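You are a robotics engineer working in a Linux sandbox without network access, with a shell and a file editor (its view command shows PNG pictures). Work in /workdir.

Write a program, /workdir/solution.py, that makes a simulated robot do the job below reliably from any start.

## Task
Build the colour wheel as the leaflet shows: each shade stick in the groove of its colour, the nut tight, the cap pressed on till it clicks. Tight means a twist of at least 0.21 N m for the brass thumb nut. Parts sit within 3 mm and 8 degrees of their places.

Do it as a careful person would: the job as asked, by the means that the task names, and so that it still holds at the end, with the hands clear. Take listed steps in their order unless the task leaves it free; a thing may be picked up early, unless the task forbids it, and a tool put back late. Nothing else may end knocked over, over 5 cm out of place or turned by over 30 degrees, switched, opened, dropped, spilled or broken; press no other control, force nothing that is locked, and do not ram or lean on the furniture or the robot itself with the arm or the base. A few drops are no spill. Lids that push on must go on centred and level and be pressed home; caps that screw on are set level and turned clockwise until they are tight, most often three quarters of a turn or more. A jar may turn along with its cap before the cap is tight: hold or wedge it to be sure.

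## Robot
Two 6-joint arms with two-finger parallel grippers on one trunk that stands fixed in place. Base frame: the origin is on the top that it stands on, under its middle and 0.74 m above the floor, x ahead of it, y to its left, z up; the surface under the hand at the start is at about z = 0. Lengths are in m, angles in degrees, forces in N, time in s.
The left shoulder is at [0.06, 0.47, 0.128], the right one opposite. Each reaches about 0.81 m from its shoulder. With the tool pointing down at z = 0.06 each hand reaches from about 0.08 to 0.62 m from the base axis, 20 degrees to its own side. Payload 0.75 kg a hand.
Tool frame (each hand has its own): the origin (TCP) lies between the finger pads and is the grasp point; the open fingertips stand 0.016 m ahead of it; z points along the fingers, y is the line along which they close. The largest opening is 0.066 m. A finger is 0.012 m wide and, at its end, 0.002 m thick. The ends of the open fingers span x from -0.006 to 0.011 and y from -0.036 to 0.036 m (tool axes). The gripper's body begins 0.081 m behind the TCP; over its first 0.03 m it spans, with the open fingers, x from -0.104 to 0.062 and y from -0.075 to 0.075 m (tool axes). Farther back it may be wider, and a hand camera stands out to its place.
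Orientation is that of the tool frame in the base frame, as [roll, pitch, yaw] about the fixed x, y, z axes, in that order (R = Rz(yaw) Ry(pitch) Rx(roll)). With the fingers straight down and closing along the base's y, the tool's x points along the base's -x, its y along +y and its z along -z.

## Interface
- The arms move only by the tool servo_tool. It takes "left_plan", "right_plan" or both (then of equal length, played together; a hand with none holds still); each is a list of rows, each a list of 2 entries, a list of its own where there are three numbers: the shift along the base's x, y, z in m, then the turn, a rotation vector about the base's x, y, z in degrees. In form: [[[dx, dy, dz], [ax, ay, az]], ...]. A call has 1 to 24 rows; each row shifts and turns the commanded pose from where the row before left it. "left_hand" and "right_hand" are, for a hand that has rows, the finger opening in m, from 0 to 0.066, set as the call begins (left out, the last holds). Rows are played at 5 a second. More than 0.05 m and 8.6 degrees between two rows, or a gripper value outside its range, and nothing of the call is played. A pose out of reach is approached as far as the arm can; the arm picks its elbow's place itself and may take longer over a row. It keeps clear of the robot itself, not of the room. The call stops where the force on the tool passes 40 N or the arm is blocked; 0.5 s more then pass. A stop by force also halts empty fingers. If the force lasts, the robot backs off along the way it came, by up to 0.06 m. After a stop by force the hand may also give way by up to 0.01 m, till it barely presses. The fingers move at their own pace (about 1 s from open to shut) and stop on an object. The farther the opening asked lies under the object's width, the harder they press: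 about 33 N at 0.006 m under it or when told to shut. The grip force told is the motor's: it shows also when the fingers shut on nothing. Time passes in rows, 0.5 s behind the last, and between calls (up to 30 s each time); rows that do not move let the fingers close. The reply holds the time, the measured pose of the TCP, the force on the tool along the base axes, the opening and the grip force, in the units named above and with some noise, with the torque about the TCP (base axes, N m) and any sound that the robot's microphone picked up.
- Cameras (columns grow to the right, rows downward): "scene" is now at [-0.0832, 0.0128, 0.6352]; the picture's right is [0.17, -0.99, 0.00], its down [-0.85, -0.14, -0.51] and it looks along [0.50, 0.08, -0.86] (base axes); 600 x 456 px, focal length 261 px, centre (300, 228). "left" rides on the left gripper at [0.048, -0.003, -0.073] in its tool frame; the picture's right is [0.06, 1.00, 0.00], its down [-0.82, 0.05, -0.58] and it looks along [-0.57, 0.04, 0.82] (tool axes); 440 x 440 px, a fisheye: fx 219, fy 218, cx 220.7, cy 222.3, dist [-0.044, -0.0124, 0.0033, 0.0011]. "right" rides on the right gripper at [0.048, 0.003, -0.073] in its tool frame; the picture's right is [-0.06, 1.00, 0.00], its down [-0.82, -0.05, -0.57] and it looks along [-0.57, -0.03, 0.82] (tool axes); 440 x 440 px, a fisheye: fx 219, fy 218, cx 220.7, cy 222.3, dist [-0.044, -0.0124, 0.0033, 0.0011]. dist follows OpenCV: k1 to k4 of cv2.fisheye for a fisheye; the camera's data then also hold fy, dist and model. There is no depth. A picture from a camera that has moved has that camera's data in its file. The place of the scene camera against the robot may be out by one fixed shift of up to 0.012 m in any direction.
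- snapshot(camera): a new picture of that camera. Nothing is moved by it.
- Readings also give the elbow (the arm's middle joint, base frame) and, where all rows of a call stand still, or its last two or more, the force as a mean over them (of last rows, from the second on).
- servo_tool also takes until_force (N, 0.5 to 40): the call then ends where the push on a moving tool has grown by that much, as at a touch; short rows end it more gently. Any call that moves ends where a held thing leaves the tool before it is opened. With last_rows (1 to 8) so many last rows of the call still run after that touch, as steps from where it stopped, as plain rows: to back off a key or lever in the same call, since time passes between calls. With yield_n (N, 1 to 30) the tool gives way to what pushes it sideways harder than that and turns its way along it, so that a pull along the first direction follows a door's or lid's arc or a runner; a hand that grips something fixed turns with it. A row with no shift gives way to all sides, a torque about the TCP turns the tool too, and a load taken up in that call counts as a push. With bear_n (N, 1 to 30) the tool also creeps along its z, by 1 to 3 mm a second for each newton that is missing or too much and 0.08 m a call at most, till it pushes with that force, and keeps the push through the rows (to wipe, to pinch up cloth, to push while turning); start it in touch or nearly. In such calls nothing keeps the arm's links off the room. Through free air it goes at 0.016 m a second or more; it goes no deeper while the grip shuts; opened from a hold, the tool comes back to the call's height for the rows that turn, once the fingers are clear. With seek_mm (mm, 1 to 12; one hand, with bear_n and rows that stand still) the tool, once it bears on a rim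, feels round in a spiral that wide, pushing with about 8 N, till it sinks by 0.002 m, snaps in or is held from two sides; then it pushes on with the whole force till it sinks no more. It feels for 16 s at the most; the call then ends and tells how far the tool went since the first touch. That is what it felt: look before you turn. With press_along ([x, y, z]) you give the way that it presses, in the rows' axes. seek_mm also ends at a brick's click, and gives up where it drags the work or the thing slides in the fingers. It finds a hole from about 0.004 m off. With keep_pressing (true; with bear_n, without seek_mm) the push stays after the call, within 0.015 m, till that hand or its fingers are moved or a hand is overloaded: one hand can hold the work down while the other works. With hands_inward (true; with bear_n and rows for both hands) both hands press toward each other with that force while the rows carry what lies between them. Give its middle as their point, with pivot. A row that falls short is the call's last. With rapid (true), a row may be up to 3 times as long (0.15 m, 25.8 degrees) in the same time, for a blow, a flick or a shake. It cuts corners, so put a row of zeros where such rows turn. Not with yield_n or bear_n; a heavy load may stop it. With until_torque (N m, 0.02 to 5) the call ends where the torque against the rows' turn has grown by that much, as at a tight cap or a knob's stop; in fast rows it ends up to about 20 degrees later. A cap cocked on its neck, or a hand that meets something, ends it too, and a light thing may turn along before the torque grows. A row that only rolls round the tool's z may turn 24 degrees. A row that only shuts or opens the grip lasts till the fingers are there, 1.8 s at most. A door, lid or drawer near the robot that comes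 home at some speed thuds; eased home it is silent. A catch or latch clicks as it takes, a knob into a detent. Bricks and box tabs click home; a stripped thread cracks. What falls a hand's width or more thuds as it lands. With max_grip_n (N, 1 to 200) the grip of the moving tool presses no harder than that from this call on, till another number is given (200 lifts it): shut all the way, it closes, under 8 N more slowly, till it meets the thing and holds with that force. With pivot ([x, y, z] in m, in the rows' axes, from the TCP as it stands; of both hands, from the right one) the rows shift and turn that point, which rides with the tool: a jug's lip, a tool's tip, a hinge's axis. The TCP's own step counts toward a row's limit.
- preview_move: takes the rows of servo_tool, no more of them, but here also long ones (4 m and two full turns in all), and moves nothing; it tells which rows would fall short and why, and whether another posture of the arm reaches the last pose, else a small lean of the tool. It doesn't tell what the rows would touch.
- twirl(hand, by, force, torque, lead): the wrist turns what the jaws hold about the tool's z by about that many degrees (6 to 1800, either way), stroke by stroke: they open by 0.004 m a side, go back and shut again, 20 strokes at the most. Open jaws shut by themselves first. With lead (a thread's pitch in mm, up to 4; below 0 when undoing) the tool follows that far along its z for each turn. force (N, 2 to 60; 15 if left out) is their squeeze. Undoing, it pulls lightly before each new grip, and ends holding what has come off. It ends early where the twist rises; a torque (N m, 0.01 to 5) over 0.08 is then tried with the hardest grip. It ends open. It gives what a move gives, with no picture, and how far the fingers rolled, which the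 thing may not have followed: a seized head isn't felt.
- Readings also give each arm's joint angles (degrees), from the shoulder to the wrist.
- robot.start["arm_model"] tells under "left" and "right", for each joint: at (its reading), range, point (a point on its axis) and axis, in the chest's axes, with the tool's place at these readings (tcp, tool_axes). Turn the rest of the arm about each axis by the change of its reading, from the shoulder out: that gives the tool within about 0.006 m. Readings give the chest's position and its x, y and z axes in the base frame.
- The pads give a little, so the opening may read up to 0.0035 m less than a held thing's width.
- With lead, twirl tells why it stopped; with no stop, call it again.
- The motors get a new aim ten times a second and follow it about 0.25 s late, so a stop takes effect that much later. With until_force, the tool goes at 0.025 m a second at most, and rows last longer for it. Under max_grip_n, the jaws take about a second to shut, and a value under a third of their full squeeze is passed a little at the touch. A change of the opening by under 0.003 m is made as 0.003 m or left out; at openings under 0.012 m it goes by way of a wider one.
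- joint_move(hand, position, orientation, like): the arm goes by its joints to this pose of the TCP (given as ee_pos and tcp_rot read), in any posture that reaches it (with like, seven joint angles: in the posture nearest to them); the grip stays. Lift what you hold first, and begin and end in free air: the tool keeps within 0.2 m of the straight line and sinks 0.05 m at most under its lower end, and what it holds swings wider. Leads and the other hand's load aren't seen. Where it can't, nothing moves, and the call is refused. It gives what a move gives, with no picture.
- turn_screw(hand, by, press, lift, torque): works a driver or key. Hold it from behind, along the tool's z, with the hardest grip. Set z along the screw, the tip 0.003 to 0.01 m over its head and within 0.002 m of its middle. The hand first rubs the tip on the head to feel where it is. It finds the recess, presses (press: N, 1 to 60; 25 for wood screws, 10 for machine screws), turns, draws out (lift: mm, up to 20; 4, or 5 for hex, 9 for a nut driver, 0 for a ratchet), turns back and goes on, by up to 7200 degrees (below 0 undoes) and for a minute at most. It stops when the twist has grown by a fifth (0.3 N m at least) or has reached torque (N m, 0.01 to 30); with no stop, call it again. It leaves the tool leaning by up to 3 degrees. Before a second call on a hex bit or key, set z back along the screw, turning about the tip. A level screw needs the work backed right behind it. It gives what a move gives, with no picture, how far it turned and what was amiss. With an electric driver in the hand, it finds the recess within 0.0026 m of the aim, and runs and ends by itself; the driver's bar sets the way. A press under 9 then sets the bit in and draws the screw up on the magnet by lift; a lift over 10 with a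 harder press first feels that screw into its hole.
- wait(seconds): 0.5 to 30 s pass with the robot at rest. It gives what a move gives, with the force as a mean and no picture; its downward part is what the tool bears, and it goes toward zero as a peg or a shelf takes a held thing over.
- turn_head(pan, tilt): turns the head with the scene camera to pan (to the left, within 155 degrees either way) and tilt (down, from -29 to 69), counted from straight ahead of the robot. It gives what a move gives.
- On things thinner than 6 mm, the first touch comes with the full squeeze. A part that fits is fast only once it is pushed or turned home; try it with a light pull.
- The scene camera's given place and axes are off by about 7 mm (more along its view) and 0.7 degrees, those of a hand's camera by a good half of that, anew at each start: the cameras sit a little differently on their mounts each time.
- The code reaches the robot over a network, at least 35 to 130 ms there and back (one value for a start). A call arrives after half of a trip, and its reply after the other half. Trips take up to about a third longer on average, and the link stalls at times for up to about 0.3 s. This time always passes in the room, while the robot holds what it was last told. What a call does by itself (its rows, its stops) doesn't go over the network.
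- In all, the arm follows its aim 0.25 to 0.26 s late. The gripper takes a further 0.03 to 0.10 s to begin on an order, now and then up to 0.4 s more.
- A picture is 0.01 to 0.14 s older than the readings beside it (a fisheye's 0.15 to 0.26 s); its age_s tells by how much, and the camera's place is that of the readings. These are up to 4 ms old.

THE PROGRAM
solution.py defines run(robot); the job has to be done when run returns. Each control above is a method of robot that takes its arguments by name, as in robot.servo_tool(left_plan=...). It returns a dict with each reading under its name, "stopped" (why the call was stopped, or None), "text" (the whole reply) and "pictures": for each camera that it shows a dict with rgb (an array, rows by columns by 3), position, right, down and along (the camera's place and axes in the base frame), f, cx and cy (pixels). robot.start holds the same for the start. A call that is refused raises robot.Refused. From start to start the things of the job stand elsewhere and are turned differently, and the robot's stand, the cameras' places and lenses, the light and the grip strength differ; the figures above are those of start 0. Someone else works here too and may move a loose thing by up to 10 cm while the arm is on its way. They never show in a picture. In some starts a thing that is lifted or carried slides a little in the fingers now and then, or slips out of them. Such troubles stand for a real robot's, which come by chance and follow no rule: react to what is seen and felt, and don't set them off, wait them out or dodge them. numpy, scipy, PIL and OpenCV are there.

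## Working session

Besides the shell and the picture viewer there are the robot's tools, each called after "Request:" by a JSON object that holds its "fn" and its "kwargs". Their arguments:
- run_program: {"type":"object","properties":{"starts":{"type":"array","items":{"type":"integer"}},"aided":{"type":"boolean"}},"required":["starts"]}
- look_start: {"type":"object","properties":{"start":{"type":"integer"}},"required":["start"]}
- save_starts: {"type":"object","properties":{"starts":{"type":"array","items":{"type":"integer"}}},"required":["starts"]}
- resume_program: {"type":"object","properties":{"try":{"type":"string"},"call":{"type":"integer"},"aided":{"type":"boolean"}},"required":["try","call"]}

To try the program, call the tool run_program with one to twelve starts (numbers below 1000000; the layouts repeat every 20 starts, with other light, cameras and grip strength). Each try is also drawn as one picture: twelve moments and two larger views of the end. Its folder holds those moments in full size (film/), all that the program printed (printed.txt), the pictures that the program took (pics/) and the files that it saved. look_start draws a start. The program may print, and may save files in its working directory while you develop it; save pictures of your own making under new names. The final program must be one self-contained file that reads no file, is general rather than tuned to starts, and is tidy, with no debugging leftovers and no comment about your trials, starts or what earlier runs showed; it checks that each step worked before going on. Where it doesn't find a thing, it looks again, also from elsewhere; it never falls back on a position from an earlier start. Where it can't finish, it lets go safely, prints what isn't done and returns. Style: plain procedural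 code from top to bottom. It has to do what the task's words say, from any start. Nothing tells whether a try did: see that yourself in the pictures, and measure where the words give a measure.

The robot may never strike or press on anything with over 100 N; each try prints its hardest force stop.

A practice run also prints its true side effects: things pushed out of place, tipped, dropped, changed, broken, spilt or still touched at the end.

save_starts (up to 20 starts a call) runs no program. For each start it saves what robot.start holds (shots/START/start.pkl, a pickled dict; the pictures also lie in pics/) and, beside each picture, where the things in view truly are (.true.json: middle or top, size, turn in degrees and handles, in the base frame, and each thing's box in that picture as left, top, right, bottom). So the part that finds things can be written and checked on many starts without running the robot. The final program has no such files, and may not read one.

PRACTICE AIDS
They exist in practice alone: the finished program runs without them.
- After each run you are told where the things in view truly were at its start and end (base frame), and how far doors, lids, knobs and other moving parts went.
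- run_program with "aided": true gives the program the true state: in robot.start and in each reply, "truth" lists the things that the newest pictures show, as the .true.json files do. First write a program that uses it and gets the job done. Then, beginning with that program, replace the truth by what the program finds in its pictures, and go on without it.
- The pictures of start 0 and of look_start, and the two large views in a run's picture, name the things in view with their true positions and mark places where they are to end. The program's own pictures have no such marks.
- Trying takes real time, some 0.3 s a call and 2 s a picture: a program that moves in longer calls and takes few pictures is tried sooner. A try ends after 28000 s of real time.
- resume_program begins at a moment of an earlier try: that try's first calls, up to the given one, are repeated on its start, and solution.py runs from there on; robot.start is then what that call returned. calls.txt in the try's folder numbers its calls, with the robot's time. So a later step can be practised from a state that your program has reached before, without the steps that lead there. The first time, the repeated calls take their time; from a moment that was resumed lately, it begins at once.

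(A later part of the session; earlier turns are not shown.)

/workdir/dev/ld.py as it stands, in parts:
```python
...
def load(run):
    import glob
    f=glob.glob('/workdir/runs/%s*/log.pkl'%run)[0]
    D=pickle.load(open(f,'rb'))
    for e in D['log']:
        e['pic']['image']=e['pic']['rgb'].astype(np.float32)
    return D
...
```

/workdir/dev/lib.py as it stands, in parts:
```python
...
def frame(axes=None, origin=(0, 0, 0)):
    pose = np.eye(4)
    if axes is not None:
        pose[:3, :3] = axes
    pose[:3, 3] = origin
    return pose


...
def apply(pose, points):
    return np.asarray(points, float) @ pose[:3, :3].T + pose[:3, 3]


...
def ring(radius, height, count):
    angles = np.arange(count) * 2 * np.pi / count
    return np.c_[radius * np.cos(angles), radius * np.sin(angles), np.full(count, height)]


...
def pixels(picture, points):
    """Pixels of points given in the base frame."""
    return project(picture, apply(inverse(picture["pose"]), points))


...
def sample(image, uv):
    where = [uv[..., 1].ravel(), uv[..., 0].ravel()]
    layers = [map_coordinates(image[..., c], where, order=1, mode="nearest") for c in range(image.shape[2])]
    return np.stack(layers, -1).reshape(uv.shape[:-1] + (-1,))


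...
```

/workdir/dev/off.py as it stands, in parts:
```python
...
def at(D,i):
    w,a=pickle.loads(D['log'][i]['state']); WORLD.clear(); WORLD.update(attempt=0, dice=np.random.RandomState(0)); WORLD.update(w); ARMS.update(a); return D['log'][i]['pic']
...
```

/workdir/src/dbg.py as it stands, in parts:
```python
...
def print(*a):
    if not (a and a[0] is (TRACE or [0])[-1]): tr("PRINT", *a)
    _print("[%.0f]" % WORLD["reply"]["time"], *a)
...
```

```bash
cd /workdir; sed -n '/BUILT white/,$p' runs/040_start103/trace.txt | grep -vE "see (red|orange|yellow|green|teal|blue|purple|pink|brown|black|grey|white)|misplaced (red|orange|yellow|green|teal|blue|purple|pink|brown|black|grey|white)" | cut -c1-190 | awk '!/wheel \[/ || NR>30' | head -110
```

```text
[541] BUILT white call 415
[547]   travel left [240. 340. 230.] [180.   0. 180.] err [ 0.  -1.   0.2] [-0.1  0.2 -0.3] F [ 1.3 -1.9 -6. ]
[551]   travel right [288.1 -15.  128.7] [-180.    0. -116.] err [-1.   0.1  0.7] [-0.1  0.1  0.1] F [ -8.4 -15.9  -5.3]
[551] look 107 right call 418
[557]   travel right [ 240. -340.  230.] [180.   0. 180.] err [-1.  -0.1 -1.3] [-0.2  0.4 -0.1] F [ 1.2  2.5 -3.9]
[557] look 108 scene call 422
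[564]   travel left [257.4  18.9 105.7] [180.    0.  113.6] err [ 1.1 -0.   0.6] [-0.4 -0.1  0.1] F [0.3 0.9 1.6]
[564] look 109 left call 424
[564] BUILT yellow call 424
[570]   travel left [240. 340. 230.] [180.   0. 180.] err [-0.4  0.2  0.1] [0.  0.3 0. ] F [ 3.2 -5.3  2.5]
[570] look 110 scene call 428
[576]   travel left [335.   32.  105.1] [ 180.     0.  -179.8] err [ 1.  -0.5  0.8] [-0.3 -0.   0.1] F [-7.5 12.  -2.7]
[576] look 111 left call 430
[576] BUILT teal call 430
[582]   travel left [337.2 112.1  69.4] [180.    0.  127.7] err [ 0.3  0.3 -1.5] [0.1 0.1 0.1] F [ 1.2 -1.9  5. ]
[582] look 112 left call 434
[582]    anyhow cover [323.9 125.8   9.7] [-0.  -0.1  0. ] 0.72 True
[582]   INSPECT cover [325.  127.5   8. ] [0. 0. 0.] True
[582] PLAN cover 0.7 0.4 left [ 2.5 -2.5 24.5] [180. -10. 135.]
[588]   travel left [326.4 123.3  69.2] [180. -10. 135.] err [0.8 0.7 0.5] [ 0.1 -0.2 -0.2] F [-7.8  9.2 -0.4]
[588] look 113 left call 436
[588]    see cover [-0.  -0.  -0.2] [ 0.1 -0.  -0. ] at [323.9 125.8   9.6] [ 0.1 -0.   0. ] share 0.69
[590]    step err [-0.6  0.5 -0.4] [-0.2  0.1  0. ] F [ 1.7 -1.2  3.8]
[590] look 114 left call 439
[590]    see cover [ 0.4  0.  -0.3] [-0.2 -0.1  0. ] at [324.3 125.8   9.3] [-0.2 -0.1  0. ] share 0.74
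[592]    step err [ 0.1  0.3 -0.3] [-0.  -0.1  0.1] F [ 0.7 -1.   3.1]
[594]    fingers 0.0 0.0269 17.3
[596] look 115 left call 444
[596]    see cover [-0.3 -0.3 -0.3] [-0.3 -0.2  0. ] at [323.7 125.6  24.5] [-0.4 -0.2  0. ] share 0.67
[596]    held [-0.6 -0.1 24.3] [172.6   7.3 134.5] in seat [ -34.5 -151.5  -25.8] [  -0.6   -0.7 -175.5]
[596] PRINT Trouble with the cover: the left hand finds no clear way.
[598] PLAN cover 1.1 0.7 left [ 0.1 -0.4 25.2] [180.  10. 105.]
[598] PLAN cover 1.2 0.7 left [ 3.4 -0.9 24.5] [180. -10. 165.]
[598] PLAN cover 0.7 0.3 right [ 0.   0.4 25.2] [-180.   10.  -90.]
[598] PRINT Trouble with the cover: the left hand finds no clear way.
[603] PLAN cover 1.5 1.0 left [ 1.8 -3.1 24.5] [180. -10. 120.]
[603] PLAN cover 1.4 0.7 left [-0.  -3.5 24.5] [180. -10.  90.]
[603] PLAN cover 1.1 0.5 left [ 3.4 -0.9 24.5] [180. -10. 165.]
[603] PLAN cover 1.9 1.2 left [ 0.2 -0.4 25.2] [180.  10. 120.]
[603] PLAN cover 1.4 0.7 left [-0.9 -3.4 24.5] [180. -10.  75.]
[603] PLAN cover 1.1 0.7 left [ 1.8 -3.1 24.5] [180. -10. 120.]
[603] PLAN cover 1.6 0.8 left [ 1.8 -3.1 24.5] [180. -10. 120.]
[603] PLAN cover 1.1 0.6 left [ 3.4 -0.9 24.5] [180. -10. 165.]
[603] PRINT Trouble with the cover: the left hand finds no clear way.
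[612] PLAN cover 1.7 0.9 left [ 2.5  2.5 24.5] [-180.  -10. -135.]
[612] PLAN cover 1.5 0.8 left [-0.1 -0.4 25.2] [180.  10.  75.]
[612] PLAN cover 1.3 0.8 left [-0.9 -3.4 24.5] [180. -10.  75.]
[612] PLAN cover 1.1 0.6 left [ 0.9 -3.4 24.5] [180. -10. 105.]
[612] PLAN cover 1.4 0.8 left [ 0.9 -3.4 24.5] [180. -10. 105.]
[612] PLAN cover 1.3 0.6 left [-0.  -3.5 24.5] [180. -10.  90.]
[612] PLAN cover 1.3 0.5 left [ 0.9 -3.4 24.5] [180. -10. 105.]
[612] PLAN cover 1.4 0.7 left [ 0.1 -0.4 25.2] [180.  10. 105.]
[612] PRINT Trouble with the cover: the left hand finds no clear way.
[622] PLAN cover 1.2 0.5 left [ 0.1 -0.4 25.2] [180.  10. 105.]
[622] PLAN cover 1.2 0.6 left [ 0.4 -0.1 25.2] [180.  10. 165.]
[622] PLAN cover 1.6 1.0 right [ 0.2  0.4 25.2] [-180.   10. -120.]
[622] PRINT Trouble with the cover: the left hand finds no clear way.
[627] PLAN cover 2.1 1.2 left [-0.3 -0.3 25.2] [180.  10.  45.]
[627] PLAN cover 1.0 0.5 left [ 1.8 -3.1 24.5] [180. -10. 120.]
[627] PLAN cover 1.9 0.1 left [-0.3  1.2 25.1] [180.  20. 105.]
[627] PLAN cover 2.3 2.2 left [ 1.4 -1.4 25. ] [180.   0. 135.]
[627] PLAN cover 2.2 2.1 left [-0. -2. 25.] [180.   0.  90.]
[627] PLAN cover 1.5 0.7 left [ 0.3  0.3 25.2] [-180.   10. -135.]
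[627] PLAN cover 1.7 1.0 left [ 0.9 -3.4 24.5] [180. -10. 105.]
[627] PLAN cover 0.9 0.5 left [ 2.5 -2.5 24.5] [180. -10. 135.]
[636]   travel left [312.7 137.4  57. ] [180.  -10.3 134.9] err [-0.2  0.1  0.2] [0.2 0.1 0. ] F [  8.  -10.4  -1. ]
[636] look 116 left call 451
[636]    see cover [ 0.   0.  -0.1] [-0.2  0.1 -0. ] at [310.3 139.9  32.7] [-0.3 -0.  -0. ] share 0.72
[636]    held [-0.7 -0.1 24.4] [172.5   7.2 134.5] in seat [ -19.9 -164.7  -17.8] [  -0.5   -0.6 -175.6]
[638]    step err [ 0.5  0.3 -0.1] [0.1 0.2 0.1] F [ 2.6 -1.4  5.9]
[639]    fingers 0.043 0.0428 0.0
[646]   travel left [240. 340. 230.] [180.   0. 180.] err [ 0.3 -0.  -0.4] [-0.1  0.1  0.2] F [ 5.3 -4.2  2.3]
[646] look 117 scene call 459
[653]   travel left [281.9 -25.5 114.8] [180.   15.  143.9] err [0.9 0.1 1.4] [-0.1 -0.1 -0.3] F [-5.9 12.7 -2.3]
[653] look 118 left call 461
[653]    wheel [-0.4  0.2 -0.6] [0.3 0.5 0.3] 125
[653]    see cover None at None share 0.30
[653]    misplaced cover [inf inf inf inf]
[659]   travel left [314.  138.   73.7] [180.   15.  157.1] err [0.6 0.6 0.1] [-0.1  0.1  0.1] F [-3.2  4.3  1.5]
[659] look 119 left call 464
[659]    anyhow cover [309.4 139.3   9.5] [-0.4 -0.5  0. ] 0.79 True
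[659]   INSPECT cover [309.6 139.6   9.1] [-0.1 -0.2 -0.1] True
[659] PLAN cover 2.1 1.1 left [-3.1  1.8 24.5] [180. -10. -30.]
[670]   travel left [306.4 141.   69. ] [180. -10. -30.] err [-0.1  0.5 -1. ] [0.2 0.2 0. ] F [ 1.4 -0.6  3.5]
[670] look 120 left call 468
[670]    see cover [-0.5  0.7  0.6] [-0.1  0.4 -0. ] at [308.9 140.   10.1] [-0.1  0.4  0. ] share 0.64
[672]    step err [0.4 0.9 0.1] [-0.  -0.2 -0.1] F [ 0.1 -1.6  5.1]
[672] look 121 left call 471
[672]    see cover [-0.1 -0.1 -0.4] [-0.1  0.5 -0. ] at [308.8 139.8   9.7] [-0.1  0.5  0. ] share 0.60
[675]    step err [ 0.6  0.2 -0.3] [ 0.  -0.2 -0.1] F [ 0.2 -1.3  4.8]
[676]    fingers 0.0 0.0253 17.4
[678] look 122 left call 476
[678]    see cover [ 0.1 -0.6  0. ] [0.4 0.3 0. ] at [308.3 140.   23.5] [0.6 0.6 0.3] share 0.62
[678]    held [-0.5  0.2 24.4] [-174.6   -9.2  -30.2] in seat [ -18.  -164.6  -27. ] [   0.4    0.1 -175.3]
[691]   travel left [315.1  29.6 174.7] [ 179.3  -10.8 -124.1] err [-0.4 -0.2  1.3] [-0. -0. -0.] F [-7.7 11.1 -4.4]
[691] look 123 left call 480
[691]    see cover [-0.  -0.  -0.3] [ 0.2 -0.1 -0. ] at [312.8  26.6 149. ] [ -0.3   0.1 -94.4] share 0.64
[691]    held [-0.5  0.2 24.7] [-174.4   -9.1  -30.2] in seat [-30.  -52.4  98.9] [ 0.2 -0.1 90. ]
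[691]    wheel [-1.5 -1.  -1.1] [0.1 0.  0. ] 60
[691]    wheel [-1.4 -1.  -1.5] [0.4 0.2 0.1] 61
[696]   travel left [282.6 -18.4 173.5] [ 179.5  -11.1 -124.1] err [-0.3  0.6  0.1] [-0.   0.2  0. ] F [ 10.4 -18.3   4.8]
[696] look 124 left call 484
[696]    see cover [0. 0. 0.] [-0.1 -0.1  0. ] at [280.3 -22.3 149. ] [ -0.3  -0.3 -94.4] share 0.62
[696]    held [-0.5  0.1 24.7] [-174.5   -9.   -30.2] in seat [-1.4 -1.  98.9] [ 0.3 -0.5 90.1]
[698]    step err [ 0.  -0.5  0.7] [-0.2 -0.1 -0.1] F [ 4.9 -8.7 -0.7]
[698] look 125 left call 487
[698]    see cover [-0.1  0.   0. ] [ 0.1 -0.2 -0. ] at [279.8 -21.  136.9] [ -0.3  -0.3 -94.2] share 0.59
[698]    held [-0.6  0.2 24.7] [-174.3   -8.8  -30.2] in seat [-1.  -2.3 86.8] [ 0.3 -0.5 90.2]
[701]    step err [-0.7  0.4 -1.8] [ 0.2  0.3 -0.2] F [ 5.4 -8.5 14.6]
[703]    step err [-0.7  0.4 -2.8] [ 0.3  0.4 -0. ] F [ 2. -3. 10.]
```

```bash
cd /workdir && grep -n "PRINT Trouble" -B30 -A10 runs/040_start106/trace.txt | cut -c1-190; for s in 101 104 106 107 109 110 131; do echo $s $(grep -E "heard|twist 0|bear 3" runs/040_start$s/trace.txt | cut -c1-60| tr '\n' ';'); done
```

```text
647-[594] look 118 left call 440
648-[594]    see cover [-0.   0.1 -0.1] [-0.3 -0.2  0. ] at [340.4  94.    8.9] [-0.3 -0.2  0. ] share 0.77
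649-[596]    step err [-0.6  0.2 -0.1] [-0.2 -0.2  0. ] F [ 0.6 -1.   3.6]
650-[598]    fingers 0.0 0.0272 15.7
651-[600] look 119 left call 445
652-[600]    see cover [-0.3 -0.5  0.1] [-0.5 -0.2  0. ] at [340.7  93.1  24.4] [-0.5 -0.2  0. ] share 0.73
653-[600]    held [-0.4 -0.4 23.8] [172.3   7.4 134.6] in seat [ 70.3 145.1 -26.5] [-1.   0.2  0.4]
654-[612]   travel left [223.1  -7.4 172.9] [-179.4  -10.6  -45.5] err [ 0.5  1.7 -0.3] [-0.2 -0.1 -0.1] F [ 2.8 -7.3  4.5]
655-[612] look 120 left call 449
656-[612]    see cover [ 0.3  0.3 -0.1] [-1.5  1.1 -0. ] at [225.6 -11.7 149.6] [ -2.2   1.5 179.6] share 0.54
657-[612]    held [-0.4 -0.  23.8] [170.9   6.4 134.8] in seat [-43.1  40.7 100.6] [  -1.6    1.  -179.9]
658-[612]    wheel [-0.3  0.3  0.1] [-0.3  0.1  0.4] 90
659-[616]   travel left [265.9 -48.3 173.1] [178.4 -11.  -44.7] err [-0.7  1.   1.7] [-0.3 -0.  -0.1] F [  7.8 -20.6   4.3]
660-[616] look 121 left call 453
661-[616]    see cover [-0.  -0.3  0.4] [ 2. -1. -0.] at [269.1 -52.4 148.3] [  1.5  -0.7 180. ] share 0.61
662-[616]    held [-0.5 -0.2 23.4] [172.9   7.3 134.6] in seat [ 0.8  0.3 99.3] [   2.    -1.1 -179.6]
663-[619]    step err [ 0.2 -1.7  4. ] [-0.8 -0.3  0. ] F [0.5 0.1 2.7]
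664-[620]    step err [ 0.2  0.  -2.3] [ 0.1 -0.   0. ] F [ 3.2 -9.  -2.3]
665-[622]    step err [-0.2 -0.5 -1.1] [ 0.   0.2 -0.3] F [ 0.9 -2.2 -3.6]
666-[622] look 122 left call 460
667-[622]    see cover [-0.  -0.   0.1] [-0.4  0.2 -0. ] at [268.7 -51.2 139.3] [  -0.6    0.7 -179.7] share 0.64
668-[622]    held [-0.5 -0.2 23.3] [172.5   7.1 134.6] in seat [ 0.2  1.4 90.3] [  -0.     0.3 -179.3]
669-[625]    step err [ 0.5 -0.1 -0.2] [-0.3  0.1 -0.2] F [  7.3 -18.    4. ]
670-[625] look 123 left call 463
671-[625]    see cover [-0.  -0.  -0.1] [ 0.1 -0.2 -0. ] at [267.9 -51.5 130.1] [  -0.4    0.2 -179.8] share 0.63
672-[625]    held [-0.5 -0.3 23.4] [172.7   7.3 134.6] in seat [-0.6  1.  81.1] [   0.2   -0.3 -179.4]
673-[627]    step err [-0.2  0.1 -0.6] [-0.1 -0.1  0.1] F [  6.4 -17.7   2.5]
674-[629]    step err [ -0.6   0.3 -13.4] [ 1.   0.5 -0. ] F [-4.4 12.4 10. ]
675-[631]    step err [ -0.6   1.  -33. ] [ 2.5  1.1 -0.2] F [-2.1  3.8 33.9]
676-[632]    ! stopped (left hand): the force on the tool passed its limit at 52 N (the readings are from after the stop); the commanded pose is now the measured one ['stopped (left hand): t
677:[632] PRINT Trouble with the cover: stopped (left hand): the force on the tool passed its limit at 52 N (the readings are from after the stop).
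678-[634]    fingers 0.043 0.0432 0.1
679-[644]   travel left [240. 340. 230.] [180.   0. 180.] err [ 0.  -0.3 -0.1] [ 0.4 -0.1  0.1] F [ 1.3 -1.6 -5.8]
680-[644] look 124 scene call 477
681-[649]   travel right [260.9 -75.1 166.7] [-180.    15.  -116.6] err [ 0.1  0.5 -0.6] [-0.   0.   0.1] F [-4.1 -8.2 -1.8]
682-[649] look 125 right call 479
683-[649]    wheel [-0.2 -0.4  0.3] [-0.6  0.3  0.2] 128
684-[649]    see cover [ 0.3  0.1 -0.4] [ 0.8 -0.4 -0. ] at [269.2 -52.1  49. ] [ 0.8 -0.5 -0.3] share 0.58
685-[649]    misplaced cover [ 0.36 -0.36  0.91  0.  ]
686-[649] BUILT cover call 479
687-[654]   travel right [ 403.  -150.5   73.2] [180.   0. -19.] err [-0.4 -0.4 -0.2] [-0.2  0.1  0.1] F [1.9 1.5 4.4]
101 [963] twist 0.350;[1028] bear 30 [-0.4 1.5 32.5] depth 47;[1056] ! None ['heard: snap'];[1056] bear 32 [ 0.9 1.4 22.2] depth 36;
104 [986] twist 0.381;[1005] twist 0.343;[1053] ! None ['heard: snap'];[1053] bear 30 [ 0.9 2.8 21.5] depth 26;
106 [1025] twist 0.359;[1142] ! None ['heard: snap'];[1142] bear 30 [ 2.7 4.3 15.4] depth 14;
107 [949] twist 0.326;[1002] ! None ['heard: snap'];[1002] bear 30 [ 0.9 3.6 22.2] depth 26;
109 [1122] twist 0.362;[1182] ! None ['heard: snap'];[1182] bear 30 [ 5.4 6.8 16.2] depth 17;
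110 [916] twist 0.372;[956] ! None ['heard: snap'];[956] bear 30 [ 2.8 4.9 17.8] depth 18;
131 [984] twist 0.361;[1037] ! None ['heard: snap'];[1037] bear 30 [ 0.1 9.5 16.8] depth 15;
```

```bash
cd /workdir && sed -n '/^\[701\]/,$p' runs/040_start103/trace.txt | cut -c1-190; grep "PRINT Trouble" -B6 -A9 runs/040_start104/trace.txt | cut -c1-150; grep "PRINT Trouble" -B6 -A9 runs/040_start109/trace.txt | cut -c1-150
```

```text
[701]    step err [-0.7  0.4 -1.8] [ 0.2  0.3 -0.2] F [ 5.4 -8.5 14.6]
[703]    step err [-0.7  0.4 -2.8] [ 0.3  0.4 -0. ] F [ 2. -3. 10.]
[703] look 126 left call 492
[703]    see cover [-0.2 -0.1  0.5] [ 0.1 -1.4 -0. ] at [280.7 -22.  131.8] [  0.2  -1.9 -94.3] share 0.57
[703]    held [-0.6  0.3 24.1] [-174.2   -7.4  -30.1] in seat [-2.  -1.4 81.7] [ 0.7 -2.1 90.1]
[705]    step err [ -0.8   0.4 -21.8] [ 2.   0.9 -0.1] F [ 3.2 -1.1 24.8]
[706]    ! stopped (left hand): the force on the tool passed its limit at 40 N (the readings are from after the stop); the commanded pose is now the measured one ['stopped (left hand): the f
[706] PRINT Trouble with the cover: stopped (left hand): the force on the tool passed its limit at 40 N (the readings are from after the stop).
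[708]    fingers 0.043 0.0432 0.2
[714]   travel left [240. 340. 230.] [180.   0. 180.] err [-1.5 -0.3  1.4] [-0.   0.1 -0.1] F [ 6.4 -5.8  2.3]
[714] look 127 scene call 501
[714] PRINT Trouble with the cover: no hand gets a view.
[718] look 128 scene call 504
[718] PRINT Trouble with the cover: no hand gets a view.
[718] PRINT Stopped: the cover could not be put in its place. Not done: cover, sleeve, washer, nut, cap.
[723] END
[553]    wheel [ 0.7 -0.4 -0.2] [0.3 0.3 0.2] 49
[555]    fingers 0.0274 0.0271 0.0
[556] look 110 left call 421
[556]    wheel [ 0.9 -0.2 -0.1] [0.4 0.2 0.1] 49
[556]    see white [0.2 0.3 0.3] [ 0.1  0.1 -0.5] at [223.9  70.8  50.9] [  0.5   0.  115.8]
[556]    misplaced white [inf inf inf inf]
[556] PRINT Trouble with the white stick: the white stick is not seen in its place.
[566]   travel left [240. 340. 230.] [180.   0. 180.] err [ 1.2 -0.3  0.2] [-0.1  0.  -0. ] F [ 1.8 -1.8 -4.5]
[566] look 111 scene call 426
[572]   travel left [218.9  82.8 112.6] [180.    0.  111.9] err [ 0.3 -1.5 -0.1] [-0.1 -0.   0.2] F [-4.4 11.5 -0.7]
[572] look 112 left call 428
[572]    wheel [-0.3  0.1 -0.2] [ 0.1  0.  -0.1] 124
[572]    see white [-0.6  0.2  0.1] [ 0.  -2.8 -0.5] at [224.   69.   50.5] [  0.1  -2.8 115.6]
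[572]    misplaced white [0.67 0.09 2.75 0.51]
[572] BUILT white call 428
[574]   travel left [246.   29.  140.4] [180.    0.  112.5] err [ 1.1 -1.2 -0.9] [ 0.  -0.1  0.2] F [-5.7 12.5 -3.9]
[802]    step err [-0.4 -0.2 -0.2] [-0.   0.   0.1] F [1.5 1.7 4.5]
[803]    fingers 0.037 0.0368 0.1
[805] look 143 right call 582
[805]    wheel [ 0.2  1.2 -0.2] [ 0.1 -0.1  0. ] 106
[805]    see sleeve [0.2 0.1 0.9] [0.1 0.4 0. ] at [362.8 -49.6  75.2] [-0.2 -0.3  0.3] share 0.76
[805]    misplaced sleeve [inf inf inf inf]
[805] PRINT Trouble with the sleeve: the sleeve is not seen in its place.
[812]   travel right [ 240. -340.  230.] [180.   0. 180.] err [ 1.1 -0.7  0. ] [-0.3 -0.1 -0.1] F [6.9 5.6 4.3]
[812] look 144 scene call 587
[817]   travel right [366.6 -42.8 149.5] [ 180.    15.  -125.8] err [0.3 0.7 0.2] [-0.2  0.1  0.3] F [ -8.5 -10.3  -1.8]
[817] look 145 right call 589
[817]    wheel [ 0.2  0.7 -0.2] [ 0.2 -0.1  0. ] 132
[817]    see sleeve [0.2 0.1 1.1] [0.4 0.  0. ] at [362.8 -50.2  75.5] [ 0.1 -0.7  0.3] share 0.76
[817]    misplaced sleeve [0.18 1.14 0.36 0.  ]
[817] BUILT sleeve call 589
[823]   travel right [ 382.1 -206.9   61.7] [180.    0.  132.5] err [-1.2  0.9 -0.2] [0.  0.1 0.2] F [2.1 0.3 3.8]
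```

```bash
cd /workdir && python - <<'E'
import glob,re
for run in sorted(glob.glob('runs/0[34][09]*')):
    try: L=open(run+'/trace.txt').read().split('\n')
    except: continue
    for name in ('cover','sleeve'):
        idx=[i for i,l in enumerate(L) if 'misplaced '+name in l]
        if not idx: continue
        i=idx[0]; out=[]
        while i>0 and 'held' not in L[i]: i-=1
        m=re.search(r'in seat (.*)',L[i])
        if not m: continue
        out=[m.group(1)]
        i+=1
        while 'step' in L[i]:
            m=re.search(r'err (\[.*?\]) .*F (\[.*?\])',L[i]); out.append(m.group(1)+' '+m.group(2).split()[-1]); i+=1
        print(run[-8:],name,re.sub(r' +',' ',' | '.join(out)))
E
```

```text
start100 cover [ 0.4 0.9 80.3] [ -0.6 0.3 120.2] | [-0.2 0.1 -1.1] 2.6] | [ 0.2 -0.1 1.4] 4.4] | [-0.4 -0.1 2.3] 5.1] | [ 0.3 -0.1 0.2] ]
start100 sleeve [ 0.3 -0.3 58.3] [-0.4 -0. 30.1] | [-0.6 0.1 -0.4] 4.6] | [-0.9 -1.6 -8.2] 16.4] | [-0.4 -2. -1.2] 3.4]
start102 cover [ 0.3 0.5 81.4] [ -0.9 -0.3 -29.8] | [-0.2 0. 2.2] 4.8] | [ 0.2 -0.2 0. ] 1.6] | [ 0.2 0.2 -0.3] 4.4] | [ 0.1 0.3 -0.5] 4.6]
start102 sleeve [-0.3 -0.4 55.1] [-0.1 0.2 30. ] | [ 0.1 -0.2 -0.6] 2.9] | [ 0.4 -0.2 0.5] 4.6] | [ 0.2 -0.2 0. ] ]
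start108 cover [-1.3 1. 81.4] [ -0. -0.2 -120. ] | [-0. 0.4 -1.8] 2.9] | [-0.3 -0.4 1.3] 4.1] | [-0.1 -0.3 1. ] 3.7] | [-0. -0.2 0.3] 5.8]
start108 sleeve [-0.7 -0.3 59.4] [-0.3 0.2 -0. ] | [0.3 0.6 1. ] 4.3] | [ 0.5 -0.3 1. ] 3.8] | [0. 0.2 1.5] 5.2]
start111 cover [ 0.4 -0.3 80. ] [ -0.1 -0.2 -90.1] | [ 0.3 -0.3 0.5] 3.2] | [0.2 0.4 0.5] ] | [0.1 0.2 0.1] 4.8] | [-0.1 0. 0.1] ]
start111 sleeve [ 0.1 -0.2 59. ] [ -0.1 0.2 -120. ] | [-0.6 -0.4 -0.5] 4.8] | [-0.1 0.3 -0.4] 4.2] | [-0. 0.5 -0.7] 4.1]
start114 cover [ 1. -0.2 79.4] [ -0.1 0.3 -29.8] | [ 0. -0.3 -0.6] 1.2] | [ 0.5 -0.1 1. ] 4.2] | [0.3 0.3 0.6] 4.4] | [0.6 0.5 0.2] 5.5]
start114 sleeve [ 0.3 0.1 60. ] [ 0.1 0.1 90.3] | [-0.5 -0.1 0.1] 4.2] | [ -0.1 -0.8 -15. ] 14.7] | [ 0.6 -2.2 -2.2] 4.9]
start101 cover [-1.2 1.1 80.2] [ -0.2 0.1 -29.9] | [ 0.2 -0.4 0.6] 2.8] | [ 0. 0.2 -1.2] 3.3] | [0.1 0.1 0.8] 3.7] | [-0.1 -0.2 0.3] 3.7]
start101 sleeve [-0.4 0.9 57.8] [0. 0.6 0.1] | [-0. 0.2 -2.1] 3.6] | [ 0.7 -0.4 2.1] 1.1] | [-0.2 0. 0.9] 6.3]
start103 cover [ -19.9 -164.7 -17.8] [ -0.5 -0.6 -175.6] | [ 0.5 0.3 -0.1] 5.9]
start104 cover [ 0.2 1.1 79.8] [ 0.6 0.4 -119.9] | [-0.2 -0.2 0.4] 4.5] | [-0.3 -0.2 -0.1] 4.2] | [-0.2 -0.1 -0.3] 4.9] | [-0.2 0.1 -0.4] 4.1]
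start104 sleeve [ 0.6 0.7 58.7] [ -0.1 0.1 -90. ] | [0.4 0.1 0.3] 4.5] | [ 0.3 -0.2 0. ] 4.3] | [ 0.3 0.4 -0.3] 4.8]
start106 cover [-0.6 1. 81.1] [ 0.2 -0.3 -179.4] | [-0.2 0.1 -0.6] 2.5] | [ -0.6 0.3 -13.4] ] | [ -0.6 1. -33. ] 33.9]
start106 sleeve [ 1.1 0.8 60. ] [ 0.7 -0.3 119.9] | [ 0.9 -0.1 -0.6] 3.9] | [ 0.2 -0.4 -0.6] 5.2] | [ 0. -0.4 -0.1] 3.3]
start107 cover [ 1. -0.4 81.1] [ 0.2 0.2 120.2] | [ 0.9 -0.1 0.6] 3.5] | [-0.2 0.4 -0.1] ] | [ 0.6 -0. 0.4] 3.3] | [-0. 0.1 -0. ] ]
start107 sleeve [ 1.5 0.2 58.4] [ 0. -0.4 -150. ] | [0.3 0.4 1. ] 4.5] | [ 0.3 -0.3 0.2] 3.6] | [ 0.8 -0.1 0.1] 3.5]
start109 cover [ 0.5 0.8 81.2] [ 0.4 0.1 -29.8] | [-0.7 -0. 0.3] 3.5] | [-0.1 -0. -2.9] ] | [ 0. -0.2 -0.4] ] | [ 0.1 0. -0.3] 4.7]
start109 sleeve [-0.6 0.1 59.3] [ 0. 0.1 -29.9] | [-0.1 0.3 -1.9] 2.6] | [0.3 0.6 3.9] 1.8] | [-0.4 -0.2 -0.2] 4.5]
start110 cover [ 0.1 -0.6 79.7] [ -0.2 -0.3 -30.1] | [0.3 0.3 1.2] 2.8] | [ 0.1 -0.2 -0.5] 2.6] | [ 0. -0.1 0.7] 3.4] | [-0.5 -0. -0.9] 3.9]
start110 sleeve [-0.7 -0.3 58.7] [ 0.1 0. 90. ] | [ 0. 0.1 -1.2] 4.1] | [-0.1 0.2 -0.9] 3.6] | [-0.2 0.1 -0.9] 3.7]
start131 cover [-0.2 -0.3 80.3] [ -0.6 0. -59.7] | [ 0.4 -0.4 1.3] 2.7] | [ 0.1 -0.2 0.1] 4.6] | [-0.1 -0.3 -0.2] 4.8] | [ 0.1 0.4 -0.6] 4.4]
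start131 sleeve [ 0.2 0.2 58.5] [ -0.4 -0.2 -59.5] | [0.3 0.1 0.5] 5.2] | [ 0. -0.1 0.4] 4.2] | [-0.1 -0.1 -0.5] 4.3]
```

```bash
cd /workdir/dev && python - <<'E'
from off import *
D=load('040_start109'); p=at(D,143)
pose=frame(None,[.3628,-.0496,.0752])
print(sample(p['image'],pixels(p,apply(pose,ring(0.0077,0.036,12)))).round().tolist())
a=bgr(p['image'][20:330,70:370],2,'109')
D=load('040_start104'); p=at(D,110)
b=bgr(p['image'][20:330,70:370],2,'104')
cv2.imwrite('/tmp/a.png',np.hstack([a,b]))
E
```

```text
[[58.0, 16.0, 30.0], [52.0, 37.0, 37.0], [81.0, 77.0, 72.0], [95.0, 90.0, 85.0], [39.0, 10.0, 18.0], [44.0, 12.0, 22.0], [42.0, 11.0, 21.0], [58.0, 16.0, 30.0], [137.0, 45.0, 75.0], [164.0, 56.0, 93.0], [146.0, 48.0, 82.0], [117.0, 38.0, 67.0]]
```

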